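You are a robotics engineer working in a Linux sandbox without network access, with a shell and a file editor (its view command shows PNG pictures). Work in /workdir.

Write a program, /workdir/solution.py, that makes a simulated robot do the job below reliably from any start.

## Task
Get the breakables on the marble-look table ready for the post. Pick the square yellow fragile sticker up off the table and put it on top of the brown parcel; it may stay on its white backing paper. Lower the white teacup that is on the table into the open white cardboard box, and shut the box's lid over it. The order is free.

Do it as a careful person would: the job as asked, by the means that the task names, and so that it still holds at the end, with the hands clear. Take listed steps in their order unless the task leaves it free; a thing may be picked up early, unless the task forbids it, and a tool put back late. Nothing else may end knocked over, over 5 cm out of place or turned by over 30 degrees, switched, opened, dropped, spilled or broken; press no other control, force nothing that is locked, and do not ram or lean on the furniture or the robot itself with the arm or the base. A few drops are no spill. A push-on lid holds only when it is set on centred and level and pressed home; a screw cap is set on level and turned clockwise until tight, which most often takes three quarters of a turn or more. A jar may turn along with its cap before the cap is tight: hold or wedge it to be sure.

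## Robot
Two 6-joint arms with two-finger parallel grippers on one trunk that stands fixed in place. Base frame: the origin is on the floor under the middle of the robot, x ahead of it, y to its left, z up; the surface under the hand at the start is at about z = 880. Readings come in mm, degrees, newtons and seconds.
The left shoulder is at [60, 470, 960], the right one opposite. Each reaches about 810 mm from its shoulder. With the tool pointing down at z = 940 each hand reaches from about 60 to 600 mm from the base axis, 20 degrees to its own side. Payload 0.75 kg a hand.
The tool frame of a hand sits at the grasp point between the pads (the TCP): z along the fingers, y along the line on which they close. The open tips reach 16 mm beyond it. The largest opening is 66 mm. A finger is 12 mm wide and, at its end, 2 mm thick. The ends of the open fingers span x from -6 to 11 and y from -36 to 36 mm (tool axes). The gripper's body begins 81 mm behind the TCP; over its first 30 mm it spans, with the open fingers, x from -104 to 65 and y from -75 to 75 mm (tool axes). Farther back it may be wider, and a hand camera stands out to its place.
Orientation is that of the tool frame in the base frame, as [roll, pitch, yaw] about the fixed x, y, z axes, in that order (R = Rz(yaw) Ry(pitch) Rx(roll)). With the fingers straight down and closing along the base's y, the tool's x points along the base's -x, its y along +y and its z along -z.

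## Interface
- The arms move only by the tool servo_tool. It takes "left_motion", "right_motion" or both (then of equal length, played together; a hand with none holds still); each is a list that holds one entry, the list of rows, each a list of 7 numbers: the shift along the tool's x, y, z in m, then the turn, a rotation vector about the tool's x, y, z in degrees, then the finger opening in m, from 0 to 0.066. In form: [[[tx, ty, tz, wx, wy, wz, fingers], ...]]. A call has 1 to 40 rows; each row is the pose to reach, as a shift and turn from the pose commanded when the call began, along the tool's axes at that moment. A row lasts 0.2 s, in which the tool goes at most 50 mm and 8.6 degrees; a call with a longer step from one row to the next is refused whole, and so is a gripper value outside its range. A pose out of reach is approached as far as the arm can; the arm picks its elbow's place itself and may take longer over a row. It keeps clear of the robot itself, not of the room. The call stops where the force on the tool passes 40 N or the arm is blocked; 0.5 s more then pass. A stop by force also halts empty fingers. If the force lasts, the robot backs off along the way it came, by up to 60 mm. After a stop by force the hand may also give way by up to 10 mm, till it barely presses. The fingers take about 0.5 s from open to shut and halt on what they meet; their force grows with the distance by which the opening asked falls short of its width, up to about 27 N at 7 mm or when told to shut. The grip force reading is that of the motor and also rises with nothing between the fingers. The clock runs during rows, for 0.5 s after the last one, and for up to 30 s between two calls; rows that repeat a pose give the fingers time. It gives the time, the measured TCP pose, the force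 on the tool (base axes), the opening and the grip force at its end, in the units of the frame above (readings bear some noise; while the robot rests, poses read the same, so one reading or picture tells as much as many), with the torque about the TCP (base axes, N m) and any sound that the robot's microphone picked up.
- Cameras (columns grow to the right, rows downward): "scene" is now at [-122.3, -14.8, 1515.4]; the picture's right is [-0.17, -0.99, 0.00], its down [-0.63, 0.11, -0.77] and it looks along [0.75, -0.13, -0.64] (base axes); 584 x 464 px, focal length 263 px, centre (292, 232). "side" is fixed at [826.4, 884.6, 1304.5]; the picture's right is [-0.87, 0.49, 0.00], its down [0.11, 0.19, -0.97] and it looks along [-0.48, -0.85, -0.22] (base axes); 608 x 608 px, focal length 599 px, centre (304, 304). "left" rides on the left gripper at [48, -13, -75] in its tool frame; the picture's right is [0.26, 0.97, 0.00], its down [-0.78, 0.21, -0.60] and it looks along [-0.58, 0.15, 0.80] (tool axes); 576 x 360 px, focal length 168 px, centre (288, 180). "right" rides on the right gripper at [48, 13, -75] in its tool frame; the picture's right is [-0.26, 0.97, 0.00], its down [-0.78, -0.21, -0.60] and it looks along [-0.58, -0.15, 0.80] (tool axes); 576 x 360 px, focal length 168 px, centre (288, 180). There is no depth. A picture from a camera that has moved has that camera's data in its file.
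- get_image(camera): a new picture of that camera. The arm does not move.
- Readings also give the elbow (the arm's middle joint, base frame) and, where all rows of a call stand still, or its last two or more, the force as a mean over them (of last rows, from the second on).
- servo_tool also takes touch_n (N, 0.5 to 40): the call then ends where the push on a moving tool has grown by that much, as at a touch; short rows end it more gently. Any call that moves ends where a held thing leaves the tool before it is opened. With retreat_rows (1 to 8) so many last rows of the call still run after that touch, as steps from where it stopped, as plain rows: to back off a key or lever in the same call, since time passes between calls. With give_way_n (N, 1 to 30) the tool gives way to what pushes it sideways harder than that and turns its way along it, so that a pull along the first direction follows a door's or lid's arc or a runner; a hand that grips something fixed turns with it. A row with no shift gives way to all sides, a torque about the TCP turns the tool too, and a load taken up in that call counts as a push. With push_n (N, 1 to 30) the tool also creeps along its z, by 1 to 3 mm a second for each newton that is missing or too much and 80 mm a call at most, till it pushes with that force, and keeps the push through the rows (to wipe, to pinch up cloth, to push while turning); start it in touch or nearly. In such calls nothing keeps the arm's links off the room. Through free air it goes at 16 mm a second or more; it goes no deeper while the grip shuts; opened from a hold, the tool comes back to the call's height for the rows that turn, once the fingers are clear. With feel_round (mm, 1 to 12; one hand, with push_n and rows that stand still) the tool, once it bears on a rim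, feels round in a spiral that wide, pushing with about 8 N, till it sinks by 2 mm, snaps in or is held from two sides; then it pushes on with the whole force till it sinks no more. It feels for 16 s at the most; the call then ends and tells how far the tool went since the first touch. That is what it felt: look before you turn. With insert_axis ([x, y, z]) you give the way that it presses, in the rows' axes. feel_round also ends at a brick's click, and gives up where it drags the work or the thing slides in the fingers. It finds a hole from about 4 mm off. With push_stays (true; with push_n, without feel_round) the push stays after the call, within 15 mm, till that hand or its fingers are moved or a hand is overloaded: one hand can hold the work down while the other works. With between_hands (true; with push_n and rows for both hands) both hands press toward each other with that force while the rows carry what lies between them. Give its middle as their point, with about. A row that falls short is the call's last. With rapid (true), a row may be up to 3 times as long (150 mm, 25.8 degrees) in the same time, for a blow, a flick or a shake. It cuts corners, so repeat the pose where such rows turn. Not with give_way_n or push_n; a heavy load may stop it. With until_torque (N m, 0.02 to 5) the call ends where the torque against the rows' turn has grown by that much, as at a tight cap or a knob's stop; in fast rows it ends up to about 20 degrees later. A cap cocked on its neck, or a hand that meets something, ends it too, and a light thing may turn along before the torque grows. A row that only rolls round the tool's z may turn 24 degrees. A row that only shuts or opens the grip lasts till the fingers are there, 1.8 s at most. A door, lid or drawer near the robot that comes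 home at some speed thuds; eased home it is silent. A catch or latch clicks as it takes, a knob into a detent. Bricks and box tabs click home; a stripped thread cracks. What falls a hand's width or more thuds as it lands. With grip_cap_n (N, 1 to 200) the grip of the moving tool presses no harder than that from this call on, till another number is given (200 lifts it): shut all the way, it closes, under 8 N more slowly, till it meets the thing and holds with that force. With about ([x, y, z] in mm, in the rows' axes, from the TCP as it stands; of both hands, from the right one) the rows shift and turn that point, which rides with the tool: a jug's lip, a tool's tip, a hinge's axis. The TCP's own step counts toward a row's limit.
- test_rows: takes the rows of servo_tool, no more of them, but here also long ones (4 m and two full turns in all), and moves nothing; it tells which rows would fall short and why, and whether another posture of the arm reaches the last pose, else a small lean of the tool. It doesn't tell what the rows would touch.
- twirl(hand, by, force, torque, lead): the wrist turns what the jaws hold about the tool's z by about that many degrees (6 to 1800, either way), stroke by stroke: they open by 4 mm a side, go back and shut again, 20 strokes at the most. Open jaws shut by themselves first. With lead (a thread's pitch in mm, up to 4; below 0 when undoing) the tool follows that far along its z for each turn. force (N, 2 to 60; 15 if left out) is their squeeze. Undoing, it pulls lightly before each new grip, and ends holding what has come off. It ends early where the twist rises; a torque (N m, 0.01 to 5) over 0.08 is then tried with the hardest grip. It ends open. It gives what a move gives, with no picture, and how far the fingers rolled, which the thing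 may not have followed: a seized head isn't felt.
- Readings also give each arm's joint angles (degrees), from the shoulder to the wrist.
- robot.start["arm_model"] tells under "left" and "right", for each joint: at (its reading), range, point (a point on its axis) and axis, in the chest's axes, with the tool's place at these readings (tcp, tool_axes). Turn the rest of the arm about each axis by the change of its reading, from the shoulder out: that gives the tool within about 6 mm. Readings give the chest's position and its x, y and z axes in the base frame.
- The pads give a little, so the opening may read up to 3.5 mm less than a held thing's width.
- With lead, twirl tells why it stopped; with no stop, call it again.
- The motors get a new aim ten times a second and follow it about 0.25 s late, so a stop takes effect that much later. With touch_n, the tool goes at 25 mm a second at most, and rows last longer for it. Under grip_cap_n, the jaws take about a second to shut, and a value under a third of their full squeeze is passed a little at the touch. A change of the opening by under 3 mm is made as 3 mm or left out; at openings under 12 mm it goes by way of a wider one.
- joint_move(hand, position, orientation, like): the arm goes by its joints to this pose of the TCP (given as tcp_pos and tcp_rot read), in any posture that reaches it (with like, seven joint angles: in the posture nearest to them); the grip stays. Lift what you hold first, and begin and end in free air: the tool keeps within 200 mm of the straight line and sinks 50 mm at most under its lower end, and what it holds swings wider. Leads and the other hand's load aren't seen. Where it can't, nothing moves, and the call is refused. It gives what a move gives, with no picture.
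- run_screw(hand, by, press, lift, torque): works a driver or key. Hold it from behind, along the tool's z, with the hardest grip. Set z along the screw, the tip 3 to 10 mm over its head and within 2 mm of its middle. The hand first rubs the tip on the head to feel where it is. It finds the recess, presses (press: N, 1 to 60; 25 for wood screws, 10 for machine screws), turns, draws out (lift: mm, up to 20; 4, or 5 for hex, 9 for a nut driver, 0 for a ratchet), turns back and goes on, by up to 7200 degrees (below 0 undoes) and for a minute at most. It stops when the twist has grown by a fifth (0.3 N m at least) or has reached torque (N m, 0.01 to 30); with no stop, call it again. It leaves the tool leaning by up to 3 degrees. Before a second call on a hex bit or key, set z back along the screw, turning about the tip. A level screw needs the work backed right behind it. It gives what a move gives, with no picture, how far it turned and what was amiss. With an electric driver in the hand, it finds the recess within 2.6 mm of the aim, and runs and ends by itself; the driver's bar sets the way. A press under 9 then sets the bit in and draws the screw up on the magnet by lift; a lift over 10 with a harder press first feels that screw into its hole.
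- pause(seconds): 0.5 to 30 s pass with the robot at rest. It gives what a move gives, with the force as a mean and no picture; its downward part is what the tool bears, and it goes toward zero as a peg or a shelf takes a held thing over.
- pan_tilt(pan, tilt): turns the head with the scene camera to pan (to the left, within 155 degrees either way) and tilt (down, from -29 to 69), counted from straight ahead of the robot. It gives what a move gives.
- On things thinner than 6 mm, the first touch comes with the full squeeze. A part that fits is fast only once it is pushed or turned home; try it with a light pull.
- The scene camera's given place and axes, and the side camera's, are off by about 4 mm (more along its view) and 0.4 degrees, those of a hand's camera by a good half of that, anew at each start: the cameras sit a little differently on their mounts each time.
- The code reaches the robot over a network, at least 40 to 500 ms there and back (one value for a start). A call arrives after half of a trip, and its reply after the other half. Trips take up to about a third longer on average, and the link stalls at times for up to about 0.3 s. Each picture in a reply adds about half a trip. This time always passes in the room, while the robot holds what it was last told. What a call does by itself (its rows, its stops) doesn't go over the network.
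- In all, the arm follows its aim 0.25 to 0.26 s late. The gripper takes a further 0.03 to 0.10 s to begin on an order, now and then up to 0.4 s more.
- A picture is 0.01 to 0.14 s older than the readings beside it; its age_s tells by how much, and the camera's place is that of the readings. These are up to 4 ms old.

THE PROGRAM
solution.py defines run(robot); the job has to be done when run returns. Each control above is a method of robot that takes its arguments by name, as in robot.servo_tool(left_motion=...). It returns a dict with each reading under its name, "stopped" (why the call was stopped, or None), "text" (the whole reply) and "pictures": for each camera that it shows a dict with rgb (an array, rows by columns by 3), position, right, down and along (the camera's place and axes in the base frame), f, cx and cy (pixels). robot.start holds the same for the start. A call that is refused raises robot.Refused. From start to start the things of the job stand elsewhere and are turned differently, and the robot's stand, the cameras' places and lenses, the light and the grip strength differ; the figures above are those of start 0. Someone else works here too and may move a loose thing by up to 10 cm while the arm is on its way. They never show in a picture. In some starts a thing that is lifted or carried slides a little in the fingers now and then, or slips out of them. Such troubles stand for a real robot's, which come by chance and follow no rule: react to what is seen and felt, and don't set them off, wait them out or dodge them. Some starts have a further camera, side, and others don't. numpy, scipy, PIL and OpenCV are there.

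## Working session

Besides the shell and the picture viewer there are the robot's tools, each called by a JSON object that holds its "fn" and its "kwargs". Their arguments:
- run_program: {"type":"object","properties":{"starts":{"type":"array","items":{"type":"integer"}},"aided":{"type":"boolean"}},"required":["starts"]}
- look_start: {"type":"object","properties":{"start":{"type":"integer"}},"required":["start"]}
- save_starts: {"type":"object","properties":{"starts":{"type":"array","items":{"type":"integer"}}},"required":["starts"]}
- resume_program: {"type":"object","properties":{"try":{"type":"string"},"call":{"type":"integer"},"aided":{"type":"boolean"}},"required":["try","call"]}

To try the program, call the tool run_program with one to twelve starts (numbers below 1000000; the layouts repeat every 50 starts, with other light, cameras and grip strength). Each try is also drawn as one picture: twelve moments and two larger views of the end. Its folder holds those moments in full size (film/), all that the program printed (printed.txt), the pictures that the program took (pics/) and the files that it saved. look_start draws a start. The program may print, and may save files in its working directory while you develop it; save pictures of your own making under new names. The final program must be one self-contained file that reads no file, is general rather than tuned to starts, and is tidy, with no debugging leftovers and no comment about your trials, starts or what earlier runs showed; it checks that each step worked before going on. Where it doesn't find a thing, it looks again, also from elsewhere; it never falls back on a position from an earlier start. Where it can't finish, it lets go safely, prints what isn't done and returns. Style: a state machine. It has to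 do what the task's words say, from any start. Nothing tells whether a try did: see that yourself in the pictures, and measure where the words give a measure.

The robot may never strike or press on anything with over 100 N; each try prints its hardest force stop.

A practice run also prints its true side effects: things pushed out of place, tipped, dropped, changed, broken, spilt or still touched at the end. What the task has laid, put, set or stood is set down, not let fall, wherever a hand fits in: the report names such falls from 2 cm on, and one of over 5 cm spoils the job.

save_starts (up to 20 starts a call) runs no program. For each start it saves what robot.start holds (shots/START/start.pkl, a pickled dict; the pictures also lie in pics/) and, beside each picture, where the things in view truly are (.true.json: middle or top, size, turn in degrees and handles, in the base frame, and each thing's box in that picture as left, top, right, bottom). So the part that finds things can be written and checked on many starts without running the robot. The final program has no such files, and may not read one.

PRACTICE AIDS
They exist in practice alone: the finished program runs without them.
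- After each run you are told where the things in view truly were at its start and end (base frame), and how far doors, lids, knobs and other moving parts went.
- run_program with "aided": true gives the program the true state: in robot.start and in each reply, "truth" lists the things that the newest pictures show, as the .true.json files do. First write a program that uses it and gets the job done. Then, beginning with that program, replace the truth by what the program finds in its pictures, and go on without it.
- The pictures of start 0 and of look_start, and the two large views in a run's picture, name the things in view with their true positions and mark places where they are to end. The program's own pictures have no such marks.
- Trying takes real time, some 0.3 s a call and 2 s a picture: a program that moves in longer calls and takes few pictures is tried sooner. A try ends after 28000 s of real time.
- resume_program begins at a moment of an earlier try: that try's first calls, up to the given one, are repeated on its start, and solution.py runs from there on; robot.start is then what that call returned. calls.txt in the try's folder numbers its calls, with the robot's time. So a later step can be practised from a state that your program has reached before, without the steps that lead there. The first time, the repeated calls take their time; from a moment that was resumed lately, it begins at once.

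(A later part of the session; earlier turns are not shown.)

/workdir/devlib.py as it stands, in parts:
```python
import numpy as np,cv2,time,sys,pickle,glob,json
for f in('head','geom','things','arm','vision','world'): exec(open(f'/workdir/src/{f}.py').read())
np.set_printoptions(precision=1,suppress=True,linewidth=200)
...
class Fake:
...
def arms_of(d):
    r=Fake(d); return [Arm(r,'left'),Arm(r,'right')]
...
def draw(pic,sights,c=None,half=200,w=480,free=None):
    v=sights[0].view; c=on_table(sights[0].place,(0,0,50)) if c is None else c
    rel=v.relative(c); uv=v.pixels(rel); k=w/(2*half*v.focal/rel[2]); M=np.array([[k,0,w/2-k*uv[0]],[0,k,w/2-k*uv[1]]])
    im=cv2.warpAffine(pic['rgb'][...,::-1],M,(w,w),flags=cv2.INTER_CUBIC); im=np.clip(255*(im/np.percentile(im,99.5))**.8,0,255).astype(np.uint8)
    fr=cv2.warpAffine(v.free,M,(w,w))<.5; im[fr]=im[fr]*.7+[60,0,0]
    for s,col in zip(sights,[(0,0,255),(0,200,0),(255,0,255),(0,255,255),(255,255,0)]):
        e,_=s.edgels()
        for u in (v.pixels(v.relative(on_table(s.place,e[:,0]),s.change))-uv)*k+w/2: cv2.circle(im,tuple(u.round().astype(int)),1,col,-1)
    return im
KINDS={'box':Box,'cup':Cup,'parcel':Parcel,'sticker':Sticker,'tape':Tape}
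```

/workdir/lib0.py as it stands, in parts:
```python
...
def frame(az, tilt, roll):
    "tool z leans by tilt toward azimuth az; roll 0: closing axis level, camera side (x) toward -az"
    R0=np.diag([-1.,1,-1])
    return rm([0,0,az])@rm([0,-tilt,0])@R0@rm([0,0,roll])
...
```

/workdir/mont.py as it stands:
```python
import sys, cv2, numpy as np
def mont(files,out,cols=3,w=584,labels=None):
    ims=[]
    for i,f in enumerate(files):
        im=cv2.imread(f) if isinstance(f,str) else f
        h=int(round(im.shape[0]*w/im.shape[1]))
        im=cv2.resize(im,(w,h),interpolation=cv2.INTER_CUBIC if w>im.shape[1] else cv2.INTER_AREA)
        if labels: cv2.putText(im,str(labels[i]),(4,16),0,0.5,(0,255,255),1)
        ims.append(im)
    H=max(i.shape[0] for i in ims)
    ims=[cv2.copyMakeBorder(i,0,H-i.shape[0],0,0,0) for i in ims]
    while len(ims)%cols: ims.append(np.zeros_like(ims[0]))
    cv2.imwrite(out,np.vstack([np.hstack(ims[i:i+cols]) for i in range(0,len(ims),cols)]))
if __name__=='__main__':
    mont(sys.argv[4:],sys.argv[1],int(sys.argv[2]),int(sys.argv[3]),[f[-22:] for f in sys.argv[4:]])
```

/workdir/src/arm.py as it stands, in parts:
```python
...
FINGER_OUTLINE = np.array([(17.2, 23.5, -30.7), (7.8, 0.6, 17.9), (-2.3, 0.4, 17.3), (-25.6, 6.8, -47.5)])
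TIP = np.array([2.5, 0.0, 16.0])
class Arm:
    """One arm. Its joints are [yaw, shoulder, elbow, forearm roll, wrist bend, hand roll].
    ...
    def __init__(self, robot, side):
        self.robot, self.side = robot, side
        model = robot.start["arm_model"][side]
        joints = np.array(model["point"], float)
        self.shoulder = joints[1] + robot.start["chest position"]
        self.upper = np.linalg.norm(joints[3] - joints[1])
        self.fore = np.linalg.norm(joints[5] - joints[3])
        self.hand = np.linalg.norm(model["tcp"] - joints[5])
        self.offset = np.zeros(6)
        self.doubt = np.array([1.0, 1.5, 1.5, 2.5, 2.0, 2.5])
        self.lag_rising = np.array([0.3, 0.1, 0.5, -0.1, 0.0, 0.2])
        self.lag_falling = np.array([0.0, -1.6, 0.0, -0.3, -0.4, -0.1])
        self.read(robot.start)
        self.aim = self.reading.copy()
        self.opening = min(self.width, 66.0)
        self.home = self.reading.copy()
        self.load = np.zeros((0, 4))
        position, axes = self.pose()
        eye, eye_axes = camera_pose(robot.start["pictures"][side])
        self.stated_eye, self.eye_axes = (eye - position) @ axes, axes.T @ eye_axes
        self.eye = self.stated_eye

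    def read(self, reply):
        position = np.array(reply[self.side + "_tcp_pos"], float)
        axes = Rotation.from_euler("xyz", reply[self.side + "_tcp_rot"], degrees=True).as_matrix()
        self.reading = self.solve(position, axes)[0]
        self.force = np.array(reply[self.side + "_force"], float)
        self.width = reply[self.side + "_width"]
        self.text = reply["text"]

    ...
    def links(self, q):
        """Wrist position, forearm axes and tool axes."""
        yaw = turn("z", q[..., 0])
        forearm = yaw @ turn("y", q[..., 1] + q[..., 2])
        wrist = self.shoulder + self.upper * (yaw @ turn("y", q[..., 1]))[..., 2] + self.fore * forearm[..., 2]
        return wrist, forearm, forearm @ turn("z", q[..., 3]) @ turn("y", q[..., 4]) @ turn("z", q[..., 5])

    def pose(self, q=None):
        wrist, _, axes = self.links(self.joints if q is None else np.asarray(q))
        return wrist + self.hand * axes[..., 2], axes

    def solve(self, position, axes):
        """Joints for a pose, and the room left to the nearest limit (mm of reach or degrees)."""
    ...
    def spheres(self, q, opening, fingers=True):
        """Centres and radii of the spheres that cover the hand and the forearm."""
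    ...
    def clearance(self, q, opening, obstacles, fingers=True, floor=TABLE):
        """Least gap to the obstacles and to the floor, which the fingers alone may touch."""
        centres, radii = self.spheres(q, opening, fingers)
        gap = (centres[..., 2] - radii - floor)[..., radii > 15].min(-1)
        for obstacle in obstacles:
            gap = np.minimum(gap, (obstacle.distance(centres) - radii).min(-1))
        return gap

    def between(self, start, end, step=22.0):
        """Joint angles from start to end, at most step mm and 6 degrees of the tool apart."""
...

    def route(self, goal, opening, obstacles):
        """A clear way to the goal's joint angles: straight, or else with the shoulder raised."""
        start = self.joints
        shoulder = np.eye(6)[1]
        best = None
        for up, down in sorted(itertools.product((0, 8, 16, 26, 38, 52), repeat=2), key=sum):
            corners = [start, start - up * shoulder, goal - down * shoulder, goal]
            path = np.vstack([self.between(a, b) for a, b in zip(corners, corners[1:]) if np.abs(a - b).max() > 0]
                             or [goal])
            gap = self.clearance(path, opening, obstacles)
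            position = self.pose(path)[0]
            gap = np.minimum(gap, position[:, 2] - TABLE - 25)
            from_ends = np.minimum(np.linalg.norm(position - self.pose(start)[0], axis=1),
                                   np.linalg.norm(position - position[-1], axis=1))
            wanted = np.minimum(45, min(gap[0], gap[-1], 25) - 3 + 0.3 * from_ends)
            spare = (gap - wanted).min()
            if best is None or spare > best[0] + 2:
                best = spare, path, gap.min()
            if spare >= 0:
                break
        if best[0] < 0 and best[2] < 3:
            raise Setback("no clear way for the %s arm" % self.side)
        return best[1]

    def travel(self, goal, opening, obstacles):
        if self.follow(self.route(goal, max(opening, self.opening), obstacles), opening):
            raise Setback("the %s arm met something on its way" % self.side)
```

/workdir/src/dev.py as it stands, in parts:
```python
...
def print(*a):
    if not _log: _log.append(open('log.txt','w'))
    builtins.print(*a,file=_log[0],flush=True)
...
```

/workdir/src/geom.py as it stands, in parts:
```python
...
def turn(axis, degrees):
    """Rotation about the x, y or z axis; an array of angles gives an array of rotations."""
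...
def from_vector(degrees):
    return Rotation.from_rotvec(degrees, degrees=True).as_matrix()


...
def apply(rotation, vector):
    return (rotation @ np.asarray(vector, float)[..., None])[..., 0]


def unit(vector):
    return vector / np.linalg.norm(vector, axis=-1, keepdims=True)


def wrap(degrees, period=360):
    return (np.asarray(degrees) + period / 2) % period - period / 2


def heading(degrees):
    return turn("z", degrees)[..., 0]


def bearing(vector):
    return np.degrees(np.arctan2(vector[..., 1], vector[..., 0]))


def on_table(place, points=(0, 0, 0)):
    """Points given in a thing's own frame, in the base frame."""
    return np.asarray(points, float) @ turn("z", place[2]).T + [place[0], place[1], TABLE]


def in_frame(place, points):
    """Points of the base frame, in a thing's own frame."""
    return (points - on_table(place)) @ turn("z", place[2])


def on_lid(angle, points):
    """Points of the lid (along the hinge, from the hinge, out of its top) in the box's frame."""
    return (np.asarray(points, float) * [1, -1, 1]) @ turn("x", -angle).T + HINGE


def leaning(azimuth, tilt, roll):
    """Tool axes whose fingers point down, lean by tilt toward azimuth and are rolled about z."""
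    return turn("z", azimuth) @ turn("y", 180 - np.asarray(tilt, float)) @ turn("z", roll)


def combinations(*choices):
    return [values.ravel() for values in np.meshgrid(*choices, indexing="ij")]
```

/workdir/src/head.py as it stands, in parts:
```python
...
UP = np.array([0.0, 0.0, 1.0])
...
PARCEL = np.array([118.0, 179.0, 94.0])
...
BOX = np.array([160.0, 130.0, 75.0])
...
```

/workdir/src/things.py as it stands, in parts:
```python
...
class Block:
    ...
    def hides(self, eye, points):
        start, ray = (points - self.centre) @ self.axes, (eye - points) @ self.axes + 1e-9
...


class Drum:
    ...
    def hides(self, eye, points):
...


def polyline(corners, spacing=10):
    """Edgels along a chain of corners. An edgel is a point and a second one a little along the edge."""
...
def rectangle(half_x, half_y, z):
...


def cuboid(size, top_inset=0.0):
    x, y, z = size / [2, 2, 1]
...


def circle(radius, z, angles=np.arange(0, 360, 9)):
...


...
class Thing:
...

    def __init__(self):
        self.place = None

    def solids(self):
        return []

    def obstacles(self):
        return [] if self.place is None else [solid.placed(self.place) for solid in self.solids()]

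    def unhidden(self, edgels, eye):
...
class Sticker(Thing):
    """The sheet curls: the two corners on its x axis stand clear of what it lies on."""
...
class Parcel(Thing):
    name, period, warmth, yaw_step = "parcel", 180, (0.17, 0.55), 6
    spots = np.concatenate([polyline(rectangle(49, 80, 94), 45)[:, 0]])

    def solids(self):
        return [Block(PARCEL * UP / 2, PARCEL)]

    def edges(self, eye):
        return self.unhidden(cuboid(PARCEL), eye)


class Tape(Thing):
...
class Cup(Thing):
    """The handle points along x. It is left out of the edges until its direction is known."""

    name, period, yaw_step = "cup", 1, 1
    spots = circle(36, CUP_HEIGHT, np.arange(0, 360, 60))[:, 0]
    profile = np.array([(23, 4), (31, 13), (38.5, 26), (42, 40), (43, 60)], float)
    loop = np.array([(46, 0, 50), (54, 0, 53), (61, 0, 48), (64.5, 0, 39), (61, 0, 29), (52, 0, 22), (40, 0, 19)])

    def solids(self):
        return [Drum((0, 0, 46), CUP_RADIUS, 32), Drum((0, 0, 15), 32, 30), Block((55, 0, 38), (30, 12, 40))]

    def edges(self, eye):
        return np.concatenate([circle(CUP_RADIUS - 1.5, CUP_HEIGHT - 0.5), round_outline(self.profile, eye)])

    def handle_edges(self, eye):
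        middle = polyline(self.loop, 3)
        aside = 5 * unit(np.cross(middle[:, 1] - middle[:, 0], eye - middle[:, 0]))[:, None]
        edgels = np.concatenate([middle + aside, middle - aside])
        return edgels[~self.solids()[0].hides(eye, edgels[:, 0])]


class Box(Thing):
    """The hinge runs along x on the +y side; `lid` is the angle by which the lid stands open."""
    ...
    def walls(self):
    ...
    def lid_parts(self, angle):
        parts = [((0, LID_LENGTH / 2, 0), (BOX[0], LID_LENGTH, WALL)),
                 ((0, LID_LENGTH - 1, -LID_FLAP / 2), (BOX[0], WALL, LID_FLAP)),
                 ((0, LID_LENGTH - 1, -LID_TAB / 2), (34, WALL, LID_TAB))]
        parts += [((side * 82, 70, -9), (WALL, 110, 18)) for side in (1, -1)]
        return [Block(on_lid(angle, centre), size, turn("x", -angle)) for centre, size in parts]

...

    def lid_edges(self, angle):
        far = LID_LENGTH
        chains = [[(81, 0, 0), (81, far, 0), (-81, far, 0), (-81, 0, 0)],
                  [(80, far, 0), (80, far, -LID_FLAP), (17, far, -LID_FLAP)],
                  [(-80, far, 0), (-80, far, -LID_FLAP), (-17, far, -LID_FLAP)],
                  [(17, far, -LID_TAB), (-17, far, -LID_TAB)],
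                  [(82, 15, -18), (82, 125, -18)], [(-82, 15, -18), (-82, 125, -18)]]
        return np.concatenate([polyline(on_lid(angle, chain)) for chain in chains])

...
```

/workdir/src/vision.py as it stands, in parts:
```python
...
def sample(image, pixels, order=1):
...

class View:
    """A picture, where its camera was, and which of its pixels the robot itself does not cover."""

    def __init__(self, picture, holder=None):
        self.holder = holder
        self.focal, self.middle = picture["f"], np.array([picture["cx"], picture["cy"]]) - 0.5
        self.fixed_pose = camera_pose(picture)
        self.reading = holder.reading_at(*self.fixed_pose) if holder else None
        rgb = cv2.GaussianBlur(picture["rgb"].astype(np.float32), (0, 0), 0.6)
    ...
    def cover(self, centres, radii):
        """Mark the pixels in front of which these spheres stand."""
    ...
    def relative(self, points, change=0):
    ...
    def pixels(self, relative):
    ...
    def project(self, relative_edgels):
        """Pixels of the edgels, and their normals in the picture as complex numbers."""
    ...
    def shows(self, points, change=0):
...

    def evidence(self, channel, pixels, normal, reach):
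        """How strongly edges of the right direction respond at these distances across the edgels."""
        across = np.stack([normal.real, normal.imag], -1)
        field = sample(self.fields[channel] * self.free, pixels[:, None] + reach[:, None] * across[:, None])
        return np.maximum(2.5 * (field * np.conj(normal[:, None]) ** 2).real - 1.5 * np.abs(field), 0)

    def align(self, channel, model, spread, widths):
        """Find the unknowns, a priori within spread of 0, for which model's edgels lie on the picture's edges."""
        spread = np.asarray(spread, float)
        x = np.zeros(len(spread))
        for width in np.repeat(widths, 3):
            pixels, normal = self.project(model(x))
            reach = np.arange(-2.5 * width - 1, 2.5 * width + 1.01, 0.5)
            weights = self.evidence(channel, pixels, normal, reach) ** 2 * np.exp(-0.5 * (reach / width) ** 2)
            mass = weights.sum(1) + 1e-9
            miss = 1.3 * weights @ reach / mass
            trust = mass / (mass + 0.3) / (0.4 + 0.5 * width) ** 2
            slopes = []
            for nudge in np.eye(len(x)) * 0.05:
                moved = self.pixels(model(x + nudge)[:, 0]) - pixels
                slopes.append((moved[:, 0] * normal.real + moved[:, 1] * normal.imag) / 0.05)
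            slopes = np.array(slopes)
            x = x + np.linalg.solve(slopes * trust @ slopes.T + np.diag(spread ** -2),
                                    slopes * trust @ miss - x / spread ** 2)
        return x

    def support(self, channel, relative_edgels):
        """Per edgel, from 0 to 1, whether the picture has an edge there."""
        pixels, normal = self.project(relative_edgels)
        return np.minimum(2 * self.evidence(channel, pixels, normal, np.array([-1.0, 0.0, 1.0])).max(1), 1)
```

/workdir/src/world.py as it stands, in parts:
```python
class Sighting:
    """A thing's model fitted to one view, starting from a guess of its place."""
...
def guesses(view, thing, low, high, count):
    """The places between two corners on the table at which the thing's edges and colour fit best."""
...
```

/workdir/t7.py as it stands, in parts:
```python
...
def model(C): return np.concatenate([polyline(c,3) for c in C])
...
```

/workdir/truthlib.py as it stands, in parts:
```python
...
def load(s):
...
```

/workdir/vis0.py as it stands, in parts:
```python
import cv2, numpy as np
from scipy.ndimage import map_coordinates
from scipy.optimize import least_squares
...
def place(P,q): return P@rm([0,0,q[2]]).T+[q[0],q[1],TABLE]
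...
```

```bash
cd /workdir
cat > t9.py <<'EOF'
from devlib import *
def boxmodel(p):
    far=133+p[0]; w=p[1]; fl=-24+p[2]; sf=-18+p[3]; hu=81+p[4]; su=82+p[5]; tab=-36+p[6]; ins=1.25+p[7]
    ch=[[(hu,0,w),(hu,far,w),(-hu,far,w),(-hu,0,w)],[(80,far,0),(80,far,fl),(17,far,fl)],[(-80,far,0),(-80,far,fl),(-17,far,fl)],[(17,far,tab),(-17,far,tab)],[(su,15,sf),(su,125,sf)],[(-su,15,sf),(-su,125,sf)]]
    return ch,ins
def fixedline(ch,ch0):
    o=[]
    for c,c0 in zip(ch,ch0):
        c=np.array(c,float);c0=np.array(c0,float)
        for a,b,a0,b0 in zip(c,c[1:],c0,c0[1:]):
            n=max(int(np.linalg.norm(b0-a0)/5),1); P=a+(b-a)*(np.arange(n)[:,None]+.5)/n; o.append(np.stack([P,P+unit(b-a)],1))
    return np.concatenate(o)
def cub(size,ins,s0):
    def ch(size,ins):
        x,y,z=size/[2,2,1]; return [rectangle(x-ins,y-ins,z),rectangle(x,y,0)]+[[c,c+UP*z] for c in rectangle(x,y,0)[:4]]
    return fixedline(ch(size,ins),ch(s0,0))
def E_box(p,eye):
    ch,ins=boxmodel(p); return np.concatenate([cub(BOX+[0,0,p[8]],ins,BOX),on_lid(105,fixedline(ch,boxmodel(np.zeros(9))[0]))])
def E_parcel(p,eye): return cub(PARCEL+p[:3],p[3],PARCEL)
def E_cup(p,eye):
    prof=Cup.profile+np.c_[p[1:6],np.zeros(5)]; r,z=fixedline([prof],[Cup.profile])[:,0].T; sl=np.gradient(r,z)
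    r0,z0=fixedline([Cup.profile],[Cup.profile])[:,0].T; seen=(r0+np.gradient(r0,z0)*(eye[2]-z0))/np.hypot(*eye[:2])<.98
    c=np.clip((r+sl*(eye[2]-z))/np.hypot(*eye[:2]),-1,1)
    o=[circle(41.5+p[0],61.5)]+[circle(r[seen],z[seen],bearing(eye)+s*np.degrees(np.arccos(c[seen]))) for s in(1,-1)]
    m=fixedline([Cup.loop+np.c_[p[6:13],np.zeros(7),p[13:20]]],[Cup.loop]); a=(5+p[20])*unit(np.cross(m[:,1]-m[:,0],eye-m[:,0]))[:,None]
    return np.concatenate(o+[m+a,m-a])
for n,F,k in(('box',E_box,9),('parcel',E_parcel,4),('cup',E_cup,21)):
  obs=[]
  for s in range(40):
    d,T=load(s); arms=arms_of(d); th=KINDS[n]()
    for cam in('side','right'):
        v=View(d['pictures'][cam])
        for a in arms: v.cover(*a.spheres(a.joints,a.width))
        pl=T[n]; rel=v.relative(on_table(pl,(0,0,40)))
        if rel[2]<50 or rel[2]/v.focal>(1.7 if cam=='side' else 2.4): continue
        G=guesses(v,th,pl[:2]-40,pl[:2]+40,3)
        if not G: continue
        b=max([Sighting(v,th,g,[]).fit((2,1)) for g in G],key=lambda x:x.score)
        if b.share<.8 or b.support<.55: continue
        pl=b.place.copy()
        if n=='cup': pl[2]=T[n][2]
        eye=in_frame(pl,v.pose()[0]); E=F(np.zeros(k),eye); keep=v.shows(on_table(pl,E[:,0]))
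        for so in th.solids()[:1 if n=='cup' else None]: keep&=~so.hides(eye,E[:,0])
        obs.append([v,pl,eye,keep,np.zeros(6),cam])
  p=np.zeros(k)
  def mod(o,p,x): return o[0].relative(on_table(o[1],F(p,o[2])[o[3]]@from_vector(x[3:]).T+x[:3]))
  for it in range(6):
    H=np.eye(k)/9; g=-p/9
    for o in obs:
        v=o[0]; sp=np.array([10,10,5,.5,.5,3] if o[5]=='side' else [10,10,10,3,3,3])
        x=o[4]=v.align('all',lambda x:mod(o,p,x),sp,[2,1])
        px,nr=v.project(mod(o,p,x)); r=np.arange(-4,4.1,.25); w=v.evidence('all',px,nr,r)**2*np.exp(-.5*(r/1.5)**2); ms=w.sum(1); miss=1.3*w@r/(ms+1e-9); tr=ms/(ms+.6)
        N=np.c_[nr.real,nr.imag]; z=np.r_[p,x]
        J=np.array([((v.pixels(mod(o,(z+e)[:k],(z+e)[k:])[:,0])-px)*N).sum(1)/.05 for e in np.eye(k+6)*.05])
        A=J*tr@J.T; b=J*tr@miss; A[k:,k:]+=np.diag(sp**-2.); b[k:]-=x/sp**2
        S=A[:k,k:]@np.linalg.inv(A[k:,k:]); H+=A[:k,:k]-S@A[k:,:k]; g+=b[:k]-S@b[k:]
    p=p+np.linalg.solve(H,g)
  print(n,len(obs),p,'sd',np.sqrt(np.diag(np.linalg.inv(H))),np.mean([o[0].support('all',mod(o,p,o[4])).mean() for o in obs]))
EOF
time OMP_NUM_THREADS=1 python3 t9.py
```

```text
box 29 [ 1.7  2.  -3.3 -1.7  0.4  0.6 -4.4  0.3  0.4] sd [0.2 0.1 0.2 0.1 0.1 0.1 0.3 0.1 0.1] 0.8708534301403655
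parcel 27 [ 0.6 -9.4 -1.2 -0.2] sd [0.2 0.3 0.2 0.1] 0.8691879944842479
cup 55 [ 0.7  1.  -0.5  0.9 -1.  -0.8 -0.2 -0.8  2.5 -0.2 -1.3 -1.  -0.1  0.5  0.8 -0.5 -2.7  0.6  1.4  0.3 -0.5] sd [0.1 0.5 0.3 0.2 0.2 0.2 2.9 2.3 1.4 1.3 1.5 1.9 2.8 1.2 1.1 2.  1.8 1.4 1.1 1.3 0.1] 0.8177347520806816
real	0m41.717s
user	0m41.331s
sys	0m0.492s
```

```bash
cd /workdir && cat > src/head.py <<'EOF'
"""Lower the teacup into the mailer box, shut its lid, and put the fragile sticker on the parcel.

Lengths are in mm and angles in degrees, in the robot's base frame. The place of a thing on the
table is [x, y, yaw]. Things are found by fitting edge models to pictures: roughly with the head
camera, then closely with the camera of the hand that is about to touch them.
"""
import itertools

import cv2
import numpy as np
from scipy.ndimage import gaussian_filter, map_coordinates
from scipy.spatial.transform import Rotation

TABLE = 880.0
WORK_AREA = np.array([(170.0, -680.0), (850.0, 680.0)])
UP = np.array([0.0, 0.0, 1.0])

PARCEL = np.array([118.0, 170.0, 94.0])
CUP_RADIUS, CUP_HEIGHT = 43.0, 62.0
BOX = np.array([160.0, 130.0, 75.0])
WALL = 2.5
HINGE = np.array([0.0, 65.0, 76.0])
LID_LENGTH, LID_FLAP, LID_TAB, LID_OPEN = 134.5, 27.0, 40.0, 105.0
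TAPE_RADIUS, TAPE_HEIGHT = 54.0, 48.0


class Setback(Exception):
    """A step did not turn out as planned; the state machine looks again and retries."""


EOF
python3 - <<'EOF'
s=open('/workdir/src/things.py').read()
s=s.replace('''        return [Block(PARCEL * UP / 2, PARCEL)]

    def edges(self, eye):
        return self.unhidden(cuboid(PARCEL), eye)''','''        return [Block(PARCEL * UP / 2, PARCEL)]

    def edges(self, eye):
        return self.unhidden(cuboid(PARCEL), eye)''')
s=s.replace("np.concatenate([polyline(rectangle(49, 80, 94), 45)[:, 0]])","polyline(rectangle(50, 77, 94), 45)[:, 0]")
s=s.replace("[(23, 4), (31, 13), (38.5, 26), (42, 40), (43, 60)]","[(24, 4), (30.5, 13), (39, 26), (41.2, 40), (42.4, 60)]")
s=s.replace("(61, 0, 48), (64.5, 0, 39), (61, 0, 29), (52, 0, 22), (40, 0, 19)","(62.5, 0, 48), (64.5, 0, 38), (60, 0, 29), (51, 0, 23), (40, 0, 19)")
s=s.replace("circle(CUP_RADIUS - 1.5, CUP_HEIGHT - 0.5)","circle(CUP_RADIUS - 1, CUP_HEIGHT - 0.5, np.arange(0, 360, 6))")
s=s.replace("aside = 5 * unit","aside = 4.5 * unit")
s=s.replace("((0, LID_LENGTH / 2, 0), (BOX[0], LID_LENGTH, WALL))","((0, LID_LENGTH / 2, 1.25), (BOX[0], LID_LENGTH, WALL))")
s=s.replace("((side * 82, 70, -9), (WALL, 110, 18))","((side * 82, 70, -9), (WALL, 110, 20))")
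s=s.replace("[(81, 0, 0), (81, far, 0), (-81, far, 0), (-81, 0, 0)]","[(81.5, 0, 2), (81.5, far, 2), (-81.5, far, 2), (-81.5, 0, 2)]")
s=s.replace("[(82, 15, -18), (82, 125, -18)], [(-82, 15, -18), (-82, 125, -18)]","[(82.5, 15, -19.5), (82.5, 125, -19.5)], [(-82.5, 15, -19.5), (-82.5, 125, -19.5)]")
s=s.replace('''    def __init__(self):
        self.place = None

    def solids(self):
        return []
''','''    def __init__(self):
        self.place = None
        self.lift = 0.0

    def solids(self):
        return []
''')
open('/workdir/src/things.py','w').write(s)

s=open('/workdir/src/vision.py').read()
a=s.index('    def align('); b=s.index('    def support(')
s=s[:a]+'''    def align(self, channel, model, x, prior, widths):
        """Move the unknowns x until model's edgels lie on the picture's edges, searching ever less widely.

        prior is the information matrix of x about 0. Returns x and its information matrix.
        """
        field = self.fields[channel] * self.free
        for width in np.repeat(widths, 3):
            pixels, normal = self.project(model(x))
            reach = np.arange(-2.5 * width - 1, 2.5 * width + 1.01, 0.5)
            weights = evidence(field, pixels, normal, reach) ** 2 * np.exp(-0.5 * (reach / width) ** 2)
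            mass = weights.sum(1) + 1e-9
            miss = 1.3 * weights @ reach / mass
            trust = mass / (mass + 0.3) / (0.6 + 0.5 * width) ** 2
            moved = np.array([self.pixels(model(x + nudge)[:, 0]) - pixels for nudge in np.eye(len(x)) * 0.05])
            slopes = (moved[..., 0] * normal.real + moved[..., 1] * normal.imag) / 0.05
            information = slopes * trust @ slopes.T + prior
            x = x + np.linalg.solve(information, slopes * trust @ miss - prior @ x)
        return x, information

    def support(self, channel, relative_edgels):
        """Per edgel, from 0 to 1, whether the picture has an edge there."""
        pixels, normal = self.project(relative_edgels)
        found = evidence(self.fields[channel], pixels, normal, np.array([-1.0, 0.0, 1.0]))
        return np.minimum(2 * found.max(1), 1)

    def colour(self, thing):
        """1 where a pixel has the thing's colour, 0 where it has not, and in between where it is covered."""
        right = (self.warmth > thing.warmth[0]) & (self.warmth < thing.warmth[1]) & (self.grey > 0.18)
        return np.where(self.free > 0, right, 0.5).astype(np.float32)


'''
a=s.index('    def evidence('); b=s.index('    def align(')
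s=s[:a]+s[b:]
s=s.replace('''class View:''','''def evidence(field, pixels, normal, reach):
    """How strongly edges of the right direction respond at these distances across the edgels."""
    across = np.stack([normal.real, normal.imag], -1)
    found = sample(field, pixels[:, None] + reach[:, None] * across[:, None])
    return np.maximum(2.5 * (found * np.conj(normal[:, None]) ** 2).real - 1.5 * np.abs(found), 0)


class View:''')
open('/workdir/src/vision.py','w').write(s)

s=open('/workdir/src/arm.py').read()
s=s.replace("self.doubt = np.array([1.0, 1.5, 1.5, 2.5, 2.0, 2.5])","self.doubt = np.diag([0.7, 1.2, 1.5, 2.5, 2.0, 2.5]) ** 2")
s=s.replace("        self.home = self.reading.copy()\n","")
a=s.index('    def route('); b=s.index('    def travel(')
s=s[:a]+'''    def raised(self, q, height):
        """Joint angles that hold the hand higher, and nearer to the shoulder where the reach demands it."""
        wrist, _, axes = self.links(q)
        v = wrist - self.shoulder + height * UP
        v[:2] *= min(1, np.sqrt(max(598 ** 2 - v[2] ** 2, 1e4)) / np.hypot(*v[:2]))
        return np.clip(self.solve(self.shoulder + v + self.hand * axes[:, 2], axes)[0], self.LOW, self.HIGH)

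    def route(self, goal, opening, obstacles):
        """A clear way to the goal's joint angles: straight, or else over the things in between."""
        start = self.joints
        best = None
        for up, down in sorted(itertools.product((0, 40, 80, 130, 190, 260), repeat=2), key=sum):
            corners = [start] + [self.raised(q, height) for q, height in ((start, up), (goal, down)) if height] + [goal]
            path = np.vstack([self.between(a, b) for a, b in zip(corners, corners[1:])])
            position = self.pose(path)[0]
            gap = np.minimum(self.clearance(path, opening, obstacles), position[:, 2] - TABLE - 25)
            from_ends = np.minimum(np.linalg.norm(position - self.pose(start)[0], axis=1),
                                   np.linalg.norm(position - position[-1], axis=1))
            wanted = np.minimum(50, min(gap[0], gap[-1], 25) - 3 + 0.3 * from_ends)
            spare = (gap - wanted).min()
            if best is None or spare > best[0] + 2:
                best = spare, path, gap.min()
            if spare >= 0:
                break
        if best[0] < 0 and best[2] < 3:
            raise Setback("no clear way for the %s arm" % self.side)
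        return best[1]

'''+s[b:]
open('/workdir/src/arm.py','w').write(s)
EOF
cat > src/world.py <<'EOF'
class Sighting:
    """A thing's model fitted to one view. A hand's camera also yields a change of its arm's offsets."""

    def __init__(self, view, thing, guess, others, calibrating=False):
        self.view, self.thing, self.others = view, thing, others
        self.guess = np.array(guess, float)
        self.prior = np.diag(np.array([20, 20, 12 if thing.period > 1 else 1e-3]) ** -2.0)
        if calibrating:
            self.prior = block_diag(self.prior, np.linalg.inv(view.holder.doubt))
        self.x, self.information = np.zeros(len(self.prior)), self.prior

    @property
    def place(self):
        return self.guess + self.x[:3]

    @property
    def change(self):
        return self.x[3:] if len(self.x) > 3 else 0

    def relative(self, points, x=None):
        x = self.x if x is None else x
        return self.view.relative(on_table(self.guess + x[:3], points + self.thing.lift * UP), x[3:] if len(x) > 3 else 0)

    def visible(self, edges):
        """Those of the edges that nothing hides, and their share of all."""
        eye = self.view.pose(self.change)[0]
        edgels = edges(in_frame(self.place, eye - self.thing.lift * UP))
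        points = on_table(self.place, edgels[:, 0] + self.thing.lift * UP)
        seen = self.view.shows(points, self.change)
        for obstacle in self.others:
            seen &= ~obstacle.hides(eye, points)
        return edgels[seen], seen.mean()

    def support(self, edgels):
        return self.view.support(self.thing.channel, self.relative(edgels)).sum() / (len(edgels) + 2)

    def fit(self, *stages):
        for widths in stages:
            edgels = self.visible(self.thing.edges)[0]
            if len(edgels) > 8:
                self.x, self.information = self.view.align(
                    self.thing.channel, lambda x: self.relative(edgels, x), self.x, self.prior, widths)
        edgels, self.share = self.visible(self.thing.edges)
        coloured = sample(self.view.colour(self.thing), self.view.pixels(self.relative(self.thing.spots)), 0)
        self.score = self.support(edgels) * min(0.55 + 1.1 * self.share, 1) * min(0.55 + coloured.mean(), 1)
        return self


def guesses(view, thing, low, high, count):
    """The places between two corners on the table at which the thing's edges and colour fit best."""
    eye, axes = view.pose()
    distance = np.linalg.norm(on_table([*(low + high) / 2, 0]) - eye)
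    step = 5.0 if thing.period == 1 else 7.0
    field = view.fields[thing.channel] * view.free
    field = gaussian_filter(field, 0.5 * step * view.focal / distance).astype(np.complex64)
    colour = view.colour(thing)
    half = max(int(distance / 9 / step), 5)
    patch = step * np.arange(-half, half + 1)
    shifts = np.column_stack(combinations(patch, patch, 0))
    size = np.array(colour.shape[::-1]) - 1

    def spread_out(relative):
        pixels = view.pixels((relative + (shifts @ axes)[:, None]).astype(np.float32))
        columns, rows = np.clip(pixels + 0.5, 0, size).astype(int).T
        return rows.T, columns.T

    found = []
    centres = [np.arange(a + patch[-1], b + patch[-1], len(patch) * step) for a, b in zip(low, high)]
    for x, y, yaw in zip(*combinations(*centres, np.arange(0, thing.period, thing.yaw_step))):
        place = np.array([x, y, yaw])
        coloured = colour[spread_out(view.relative(on_table(place, thing.spots + thing.lift * UP)))].mean(1)
        if coloured.max() > 0.3:
            edgels = thing.edges(in_frame(place, eye - thing.lift * UP)) + thing.lift * UP
            relative = view.relative(on_table(place, edgels[::max(len(edgels) // 40, 1)]))
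            score = (field[spread_out(relative[:, 0])] @ np.conj(view.project(relative)[1]) ** 2).real
            score *= np.minimum(coloured + 0.2, 1) / len(relative)
            found += [(score[i], *(place + shifts[i])) for i in np.argsort(-score)[:12]]
    best = []
    for _, *place in sorted(found, reverse=True):
        if all(np.hypot(*(place - b)[:2]) > 18 or abs(wrap(place[2] - b[2], thing.period)) > 15 for b in best):
            best.append(np.array(place))
            if len(best) == count:
                break
    return best


def apart(thing, place, other):
    """How far two places of a thing differ, in mm at its rim."""
    return np.hypot(*(place - other)[:2]) + abs(wrap(place[2] - other[2], thing.period)) * 1.2


class World:
    """The things on the table, and the looking that keeps their places up to date."""

    SURE, LIKELY = 0.72, 0.58

    def __init__(self, robot, arms):
        self.robot, self.arms = robot, arms
        self.things = [Parcel(), Box(), Tape(), Cup(), Sticker()]
        self.parcel, self.box, self.tape, self.cup, self.sticker = self.things
        self.held = None
        for arm in arms:
            self.calibrate_eye(arm)

    def calibrate_eye(self, arm):
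        """Find where the camera truly sits on the hand, from the outline of the fingers."""
        view = View(self.robot.start["pictures"][arm.side], arm)
        finger = polyline(FINGER_OUTLINE + [0, arm.width / 2, 0], 3)
        edgels = np.concatenate([finger, finger * [1, -1, 1]]) - arm.eye
        shift = view.align("all", lambda x: (edgels - x) @ arm.eye_axes, np.zeros(3), np.eye(3) / 9, (8, 4, 2, 1))[0]
        if view.support("all", (edgels - shift) @ arm.eye_axes).mean() > self.SURE:
            arm.eye = arm.eye + shift

    def obstacles(self, *without):
        return [solid for thing in self.things if thing not in without + (self.held,) for solid in thing.obstacles()]

    def view(self, arm=None):
        camera = arm.side if arm else "scene"
        view = View(self.robot.get_image(camera=camera)["pictures"][camera], arm)
        for each in self.arms:
            centres, radii = each.spheres(each.joints, each.width)
            view.cover(centres, radii + (1.5 if each is arm else 7))
        return view

    def search(self, view, thing, area, calibrating=False):
        others = self.obstacles(thing)
        wide = (4, 2) if calibrating else (2,)
        sightings = [Sighting(view, thing, guess, others, calibrating).fit(wide, (1,))
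                     for guess in guesses(view, thing, *area, 8)]
        return max(sightings, key=lambda sighting: sighting.score, default=None)

    def sight(self, view, thing, calibrating=False):
        """The thing in this view: where it was, else near there, else anywhere. None if it is not seen."""
        best, areas = None, [WORK_AREA]
        if thing.place is not None:
            best = Sighting(view, thing, thing.place, self.obstacles(thing), calibrating).fit((6, 3), (1.5, 1))
            if best.share < 0.3 and not calibrating:
                return None
            areas = [thing.place[:2] + [[-130], [130]]] + ([] if view.holder else areas)
        for area in areas:
            if best is None or best.score < self.SURE:
                found = self.search(view, thing, area, calibrating)
                if found and (best is None or found.score > best.score + 0.04):
                    best = found
        return best if best and best.score > self.LIKELY else None

    def survey(self):
        """Look with the head camera, which is too rough to notice small shifts. Returns the things seen."""
        view, seen = self.view(), []
        for thing in self.things:
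            sighting = None if thing is self.held else self.sight(view, thing)
            if sighting:
                seen.append(thing)
                if thing.place is None or apart(thing, thing.place, sighting.place) > 35:
                    thing.place = sighting.place
        return seen

    def inspect(self, arm, target):
        """Look closely at the target and what stands round it. Returns the target's sighting."""
        view = self.view(arm)
        sighting = self.sight(view, target, calibrating=True)
        if not sighting:
            raise Setback("the %s is not where it was" % target.name)
        target.place = sighting.place
        arm.offset = arm.offset + sighting.change
        arm.doubt = np.linalg.inv(sighting.information)[3:, 3:] + np.eye(6) * 0.3 ** 2
        for thing in self.things:
            if thing not in (target, self.held) and thing.place is not None:
                if np.hypot(*(thing.place - target.place)[:2]) < 330:
                    other = self.sight(view, thing)
                    if other and other.score > self.SURE:
                        thing.place = other.place
        return Sighting(view, target, target.place, sighting.others)

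    def find_handle(self, sighting):
        """Turn the cup's model until its handle lies on the picture's. False if none stands out."""
        yaws, scores = np.arange(0, 360, 3), []
        for sighting.guess[2] in yaws:
            edgels = sighting.visible(self.cup.handle_edges)[0]
            scores.append(sighting.support(edgels) * min(len(edgels) / 16, 1))
        scores = gaussian_filter(scores, 0.8, mode="wrap")
        yaw = yaws[scores.argmax()]
        if scores.max() < max(0.45, scores[abs(wrap(yaws - yaw)) > 25].max() + 0.12):
            return False
        self.cup.place[2] = yaw
        return True


EOF
sed -i 's/^from scipy.ndimage/from scipy.linalg import block_diag\nfrom scipy.ndimage/' src/head.py
cat > src/plan.py <<'EOF'
# ---------------------------------------------------------------- planning

def best_index(merit, complaint):
    if not len(merit) or not np.isfinite(merit.max()):
        raise Setback(complaint)
    return merit.argmax()


def judge_poses(arm, poses, opening, obstacles, **options):
    """Least joint room and least clearance along rows of poses (position, axes), per candidate."""
    room = np.min([arm.solve(*pose)[1] for pose in poses], axis=0)
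    gap = np.full(len(room), -np.inf)
    within = room > 0
    gap[within] = np.min([arm.clearance(arm.solve(position[within], axes[within])[0], opening, obstacles, **options)
                          for position, axes in poses], axis=0) if within.any() else 0
    return room, gap


def plan_look(arm, world, thing, distance):
    """Joint angles from which the hand's camera sees the thing well, in the part of its view above the fingers."""
    centre = on_table(thing.place, thing.spots.mean(0) + thing.lift * UP)
    lean, tilt, roll, stretch = combinations(np.arange(-60, 61, 30), (0, 15, 30, 45), np.arange(-180, 180, 30), (1, 1.25))
    axes = leaning(bearing(centre - arm.shoulder) + lean, tilt, roll)
    position = centre - apply(axes, arm.eye + distance * stretch[:, None] * unit(np.array([-0.08, 0, 1])))
    obstacles = world.obstacles()
    room, gap = judge_poses(arm, [(position, axes)], 66, obstacles)
    q = arm.solve(position, axes)[0]
    merit = np.minimum(gap, 50) + np.minimum(room, 10) - 0.3 * tilt - 30 * stretch - 0.06 * abs(q - arm.joints).max(1)
    merit[gap < 15] = -np.inf
    for i in np.argsort(-merit)[:80]:
        eye = position[i] + axes[i] @ arm.eye
        points = on_table(thing.place, thing.edges(in_frame(thing.place, eye))[:, 0] + thing.lift * UP)
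        hidden = np.any([solid.hides(eye, points) for solid in world.obstacles(thing)], axis=0)
        merit[i] += 1000 - 60 * np.mean(hidden) - 60 * thing.awkward(in_frame(thing.place, eye))
    return q[best_index(merit, "no place to look at the %s from" % thing.name)]


CUP_OPENING, CUP_RELEASE, CUP_HOVER, CUP_CARRY = 30.0, 16.0, 62.0, 105.0


def rim_grips():
    """Ways to pinch the cup's wall: the tool's position and axes in the cup's frame, and its tilt."""
    angle, tilt, roll = combinations(np.arange(60, 301, 20), (0, -12, 12, -24, 24, -36, 36), (0, 180))
    axes = turn("z", angle) @ turn("y", 3) @ leaning(90, tilt, roll)
    at_rim = (CUP_RADIUS - 2.2) * heading(angle) + CUP_HEIGHT * UP
    return at_rim + apply(axes, 25 * UP - TIP), axes, abs(tilt)


def cup_spheres():
    rings = [circle(radius - size, z, np.arange(0, 360, 30))[:, 0] for radius, z, size in ((43, 52, 14), (39, 26, 16))]
    centres = np.vstack(rings + [[(0, 0, 22), (58, 0, 44), (55, 0, 28)]])
    return np.column_stack([centres, [14] * 12 + [16] * 12 + [22, 11, 10]])


def plan_setting_down(arm, world, grip_position, grip_axes):
    """For each grip, the best place of the cup in the box (in the box's frame) and its merit."""
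    box = world.box
    spots = np.column_stack(combinations((0, -9, 9), (0, -4), np.arange(0, 360, 15)))
    spheres = cup_spheres()
    fit = np.array([min((wall.distance(on_table(spot, spheres[:, :3]) - TABLE * UP) - spheres[:, 3]).min()
                        for wall in box.walls()) for spot in spots])
    spots, fit = spots[fit > 9], fit[fit > 9]
    grip, spot = combinations(np.arange(len(grip_position)), np.arange(len(spots)))
    spin = turn("z", box.place[2] + spots[spot, 2])
    position = on_table(box.place, spots[spot] * [1, 1, 0] + WALL * UP) + apply(spin, grip_position[grip])
    axes = spin @ grip_axes[grip]
    poses = [(position + height * UP, axes) for height in (0, CUP_CARRY / 2, CUP_CARRY)]
    room, gap = judge_poses(arm, poses, CUP_RELEASE, world.obstacles(world.cup))
    merit = np.where(gap > 3, np.minimum(gap, fit[spot]) + 0.1 * np.minimum(gap, 30) + 0.4 * np.minimum(room, 10), -np.inf)
    merit = merit.reshape(-1, len(spots))
    return spots[merit.argmax(1)], merit.max(1)


def plan_cup_grip(arm, world):
    """A grip that takes the cup where it stands and can also set it down in the box."""
    grip_position, grip_axes, tilt = rim_grips()
    position, axes = on_table(world.cup.place, grip_position), turn("z", world.cup.place[2]) @ grip_axes
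    poses = [(position + height * UP, axes) for height in (0, CUP_HOVER)]
    room, gap = judge_poses(arm, poses, CUP_OPENING, world.obstacles(world.cup))
    merit = 0.3 * np.minimum(gap, 35) + 0.4 * np.minimum(room, 10) - 0.12 * tilt
    merit -= 0.008 * abs(arm.solve(position, axes)[0] - arm.joints).max(1)
    usable = np.flatnonzero(gap > 5)
    if not len(usable):
        raise Setback("no room to take the cup")
    merit = merit[usable] + plan_setting_down(arm, world, grip_position[usable], grip_axes[usable])[1]
    best = usable[best_index(merit, "no grip brings the cup into the box")]
    return grip_position[best], grip_axes[best], merit.max()


EOF
python3 - <<'EOF'
s=open('/workdir/src/things.py').read()
s=s.replace('''    def obstacles(self):''','''    def awkward(self, eye):
        """From 0 to 1, how much of what matters the thing itself hides from the eye."""
        return 0

    def obstacles(self):''')
s=s.replace('''    def lid_edges(self''','''    def awkward(self, eye):
        rim = polyline(rectangle(70, 55, BOX[2]))[:, 0]
        return np.any([part.hides(eye, rim) for part in self.lid_parts(self.lid)], axis=0).mean()

    def lid_edges(self''')
open('/workdir/src/things.py','w').write(s)
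s=open('/workdir/devlib.py').read()
s=s.replace("'vision','world')","'vision','world','plan')").replace("e,_=s.edgels()","e,_=s.visible(s.thing.edges)").replace("v.relative(on_table(s.place,e[:,0]),s.change)","s.relative(e[:,0])")
s+='''
def world_of(s):
    d,T=load(s); r=Fake(d); arms=[Arm(r,'left'),Arm(r,'right')]; W=World(r,arms)
    for t in W.things:
        if t.name in T: t.place=np.r_[T[t.name],0][:3].astype(float)
    return W,arms,d,T
'''
open('/workdir/devlib.py','w').write(s)
EOF
cat > t10.py <<'EOF'
from devlib import *
for s in range(40):
    W,(L,R),d,T=world_of(s); t0=time.time()
    try:
        gp,ga,m=plan_cup_grip(R,W); t1=time.time()-t0; spot,mm=plan_setting_down(R,W,gp[None],ga[None])
        qb=plan_look(R,W,W.box,230); qc=plan_look(R,W,W.cup,190)
        print(s,'merit %.1f set %.1f'%(m,mm[0]),'phi',round(float(bearing(gp))),'tilt',round(np.degrees(np.arccos(-ga[2,2]))),'spot',spot[0],'t %.1f %.1f'%(t1,time.time()-t0),qb.round(),qc.round())
    except Setback as e: print(s,e)
EOF
OMP_NUM_THREADS=1 python3 t10.py
```

```text
0 merit 34.1 set 20.0 phi -144 tilt 3 spot [ -9  -4 135] t 0.5 0.7 [ 19.  43.  25. -14. 106. 123.] [ 9. -3. 94. -0. 89. 25.]
1 merit 33.8 set 20.0 phi 64 tilt 3 spot [  9  -4 135] t 0.9 1.2 [ 49.  41.  27.  -0. 113.  27.] [24. -0. 91. -0. 89. 54.]
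2 merit 33.5 set 20.0 phi 144 tilt 3 spot [ 9 -4 45] t 0.6 0.9 [-10.  29.  50.  10.  90.  51.] [28. -7. 99. -0. 88. -4.]
3 merit 32.1 set 19.2 phi -164 tilt 3 spot [ -9  -4 135] t 0.8 1.0 [ 21.  36.  35.  -0. 109. 149.] [38. 18. 70. -0. 92. 26.]
4 merit 29.3 set 19.7 phi -66 tilt 12 spot [-9  0 30] t 0.4 0.7 [ 24.  34.  39.  -9.  95. -25.] [13. -6. 97. -0. 89. 83.]
5 merit 33.3 set 19.3 phi -144 tilt 3 spot [ -9  -4 135] t 0.4 0.7 [ 54.  44.  23.  -8. 100.  59.] [49. 12. 79. -0. 89. 26.]
6 merit 22.9 set 11.9 phi 68 tilt 24 spot [  9   0 165] t 0.2 0.4 [ 7. 42. 34. 20. 82. 18.] [ 4.  9. 82. -0. 89. 25.]
7 merit 34.1 set 20.0 phi -64 tilt 3 spot [-9 -4 45] t 0.7 0.9 [ 36.  42.  26. -15. 105. -25.] [48. 26. 60. -0. 94. 27.]
8 merit 21.3 set 16.3 phi -66 tilt 12 spot [-9  0 30] t 0.2 0.5 [ 43.  47.  23. -30. 101.   9.] [19.  7. 84. -0. 89. 84.]
9 merit 34.0 set 20.0 phi -64 tilt 3 spot [-9 -4 45] t 0.7 1.0 [ 26.  41.  27.  -0. 112. 117.] [18. -7. 98. -0. 88. 24.]
10 merit 34.0 set 20.0 phi -64 tilt 3 spot [-9 -4 45] t 0.9 1.1 [ 41.  31.  44. -14.  99.  63.] [  7. -10. 100.  -0.  90.  24.]
11 merit 32.7 set 20.1 phi 61 tilt 12 spot [  9  -4 135] t 0.4 0.7 [10. 34. 42.  1. 90. 86.] [17. -0. 92. -0. 89. 24.]
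12 no grip brings the cup into the box
13 merit 33.8 set 20.0 phi 144 tilt 3 spot [ 9 -4 45] t 0.7 1.0 [ 36.  39.  35.  15. 102.  50.] [35. -1. 93. -0. 88. -3.]
14 merit 34.1 set 20.0 phi 64 tilt 3 spot [  9  -4 135] t 0.6 0.8 [ -5.  39.  30.  -0. 111.  87.] [12. -1. 92. -0. 88. 53.]
15 merit 19.9 set 8.8 phi -112 tilt 24 spot [  0   0 345] t 0.2 0.4 [21. 37. 45. 21. 77. 44.] [43.  5. 87. -0. 88. 25.]
16 merit 33.8 set 20.0 phi -144 tilt 3 spot [ -9  -4 135] t 0.8 1.1 [ 21.  39.  31.  -0. 110.  86.] [-9. 15. 75. -0. 90. -2.]
17 merit 34.1 set 20.0 phi 144 tilt 3 spot [ 9 -4 45] t 0.5 0.7 [11. 35. 39.  1. 91. 56.] [18.  9. 82. -0. 88. 25.]
18 merit 34.1 set 20.0 phi 64 tilt 3 spot [  9  -4 135] t 0.6 0.8 [-1. 22. 58.  1. 85. 56.] [ 4. -5. 97. -0. 88. 24.]
19 merit 33.6 set 20.0 phi 64 tilt 3 spot [  9  -4 135] t 0.6 0.9 [38. 31. 44.  1. 90. 27.] [43.  4. 87. -0. 89. 25.]
20 merit 33.7 set 20.0 phi -64 tilt 3 spot [-9 -4 45] t 0.6 0.9 [13. 27. 51. -8. 89. 61.] [26. 12. 79. -0. 89. 25.]
21 merit 34.0 set 20.0 phi 64 tilt 3 spot [  9  -4 135] t 0.7 0.9 [ 44.  40.  29.  -0. 111. 117.] [27. 23. 65. -0. 93. 27.]
22 merit 33.9 set 20.0 phi 144 tilt 3 spot [ 9 -4 45] t 0.5 0.7 [22. 37. 35.  1. 93. 27.] [35. -6. 97. -0. 89. 25.]
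23 merit 33.3 set 20.0 phi 64 tilt 3 spot [  9  -4 135] t 0.9 1.2 [  2.  31.  43.  -0. 106. 117.] [-9. -2. 93. -0. 89. 25.]
24 no grip brings the cup into the box
25 merit 25.2 set 14.3 phi 68 tilt 24 spot [  9   0 165] t 0.2 0.4 [23. 36. 44. 21. 78. 16.] [20. 10. 82. -0. 89. 25.]
26 merit 25.8 set 19.6 phi 144 tilt 3 spot [ 9 -4 45] t 0.2 0.4 [29. 30. 47.  1. 88. 56.] [ 64.  12.  83. -30.  78.  81.]
27 merit 34.1 set 20.0 phi -64 tilt 3 spot [-9 -4 45] t 0.8 1.1 [ 21.  40.  28.  -0. 112.  87.] [ 6. -3. 94. -0. 89. 25.]
28 merit 33.9 set 20.0 phi -144 tilt 3 spot [ -9  -4 135] t 0.7 0.9 [ 23.  28.  49. -14.  97.  95.] [ 9. -1. 92. -0. 89. 25.]
29 merit 25.9 set 15.1 phi 88 tilt 24 spot [  9   0 135] t 0.2 0.4 [36. 34. 47. 21. 77. 15.] [  65.   19.   70.   -0.   92. -115.]
30 merit 29.4 set 17.6 phi 66 tilt 12 spot [  9  -4 135] t 0.5 0.8 [ 8. 43. 34. 30. 97. 15.] [44. -2. 94. -0. 88. 25.]
31 merit 33.2 set 20.0 phi -64 tilt 3 spot [-9 -4 45] t 0.6 0.9 [ -2.  35.  37.  -0. 108.  86.] [-3.  1. 91. -0. 88. -2.]
32 merit 29.2 set 17.1 phi 66 tilt 12 spot [  9  -4 150] t 0.6 0.8 [-9. 42. 35. 30. 97. 14.] [ 13. -10. 100.  -0.  90.  24.]
33 merit 34.0 set 20.0 phi -144 tilt 3 spot [ -9  -4 135] t 0.9 1.1 [ 29.  35.  37.  -0. 108.  86.] [16. -8. 99. -0. 89. 24.]
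34 merit 34.1 set 20.0 phi 144 tilt 3 spot [ 9 -4 45] t 0.5 0.7 [ 4. 39. 34.  1. 93. 56.] [ 0.  4. 89. -0. 87. 25.]
35 merit 34.0 set 20.0 phi 64 tilt 3 spot [  9  -4 135] t 0.6 0.8 [19. 34. 40.  1. 91. 27.] [ 3.  9. 83. -0. 89. 25.]
36 merit 34.0 set 20.0 phi 64 tilt 3 spot [  9  -4 135] t 1.0 1.2 [15. 21. 59. -8. 88. 32.] [15. -1. 93. -0. 89. -2.]
37 merit 34.1 set 20.0 phi -144 tilt 3 spot [ -9  -4 135] t 0.8 1.0 [28. 30. 46. -8. 91. 31.] [15. -4. 96. -0. 88. 24.]
38 merit 30.8 set 19.9 phi 132 tilt 24 spot [ 9 -4 45] t 0.2 0.4 [ 26.  43.  27.   1.  94. 118.] [55. 23. 65. -0. 92. 26.]
39 merit 29.4 set 17.9 phi 166 tilt 12 spot [ 9 -4 45] t 0.6 0.8 [-3. 39. 40. 30. 95. 13.] [18.  1. 91. -0. 88. 25.]
```

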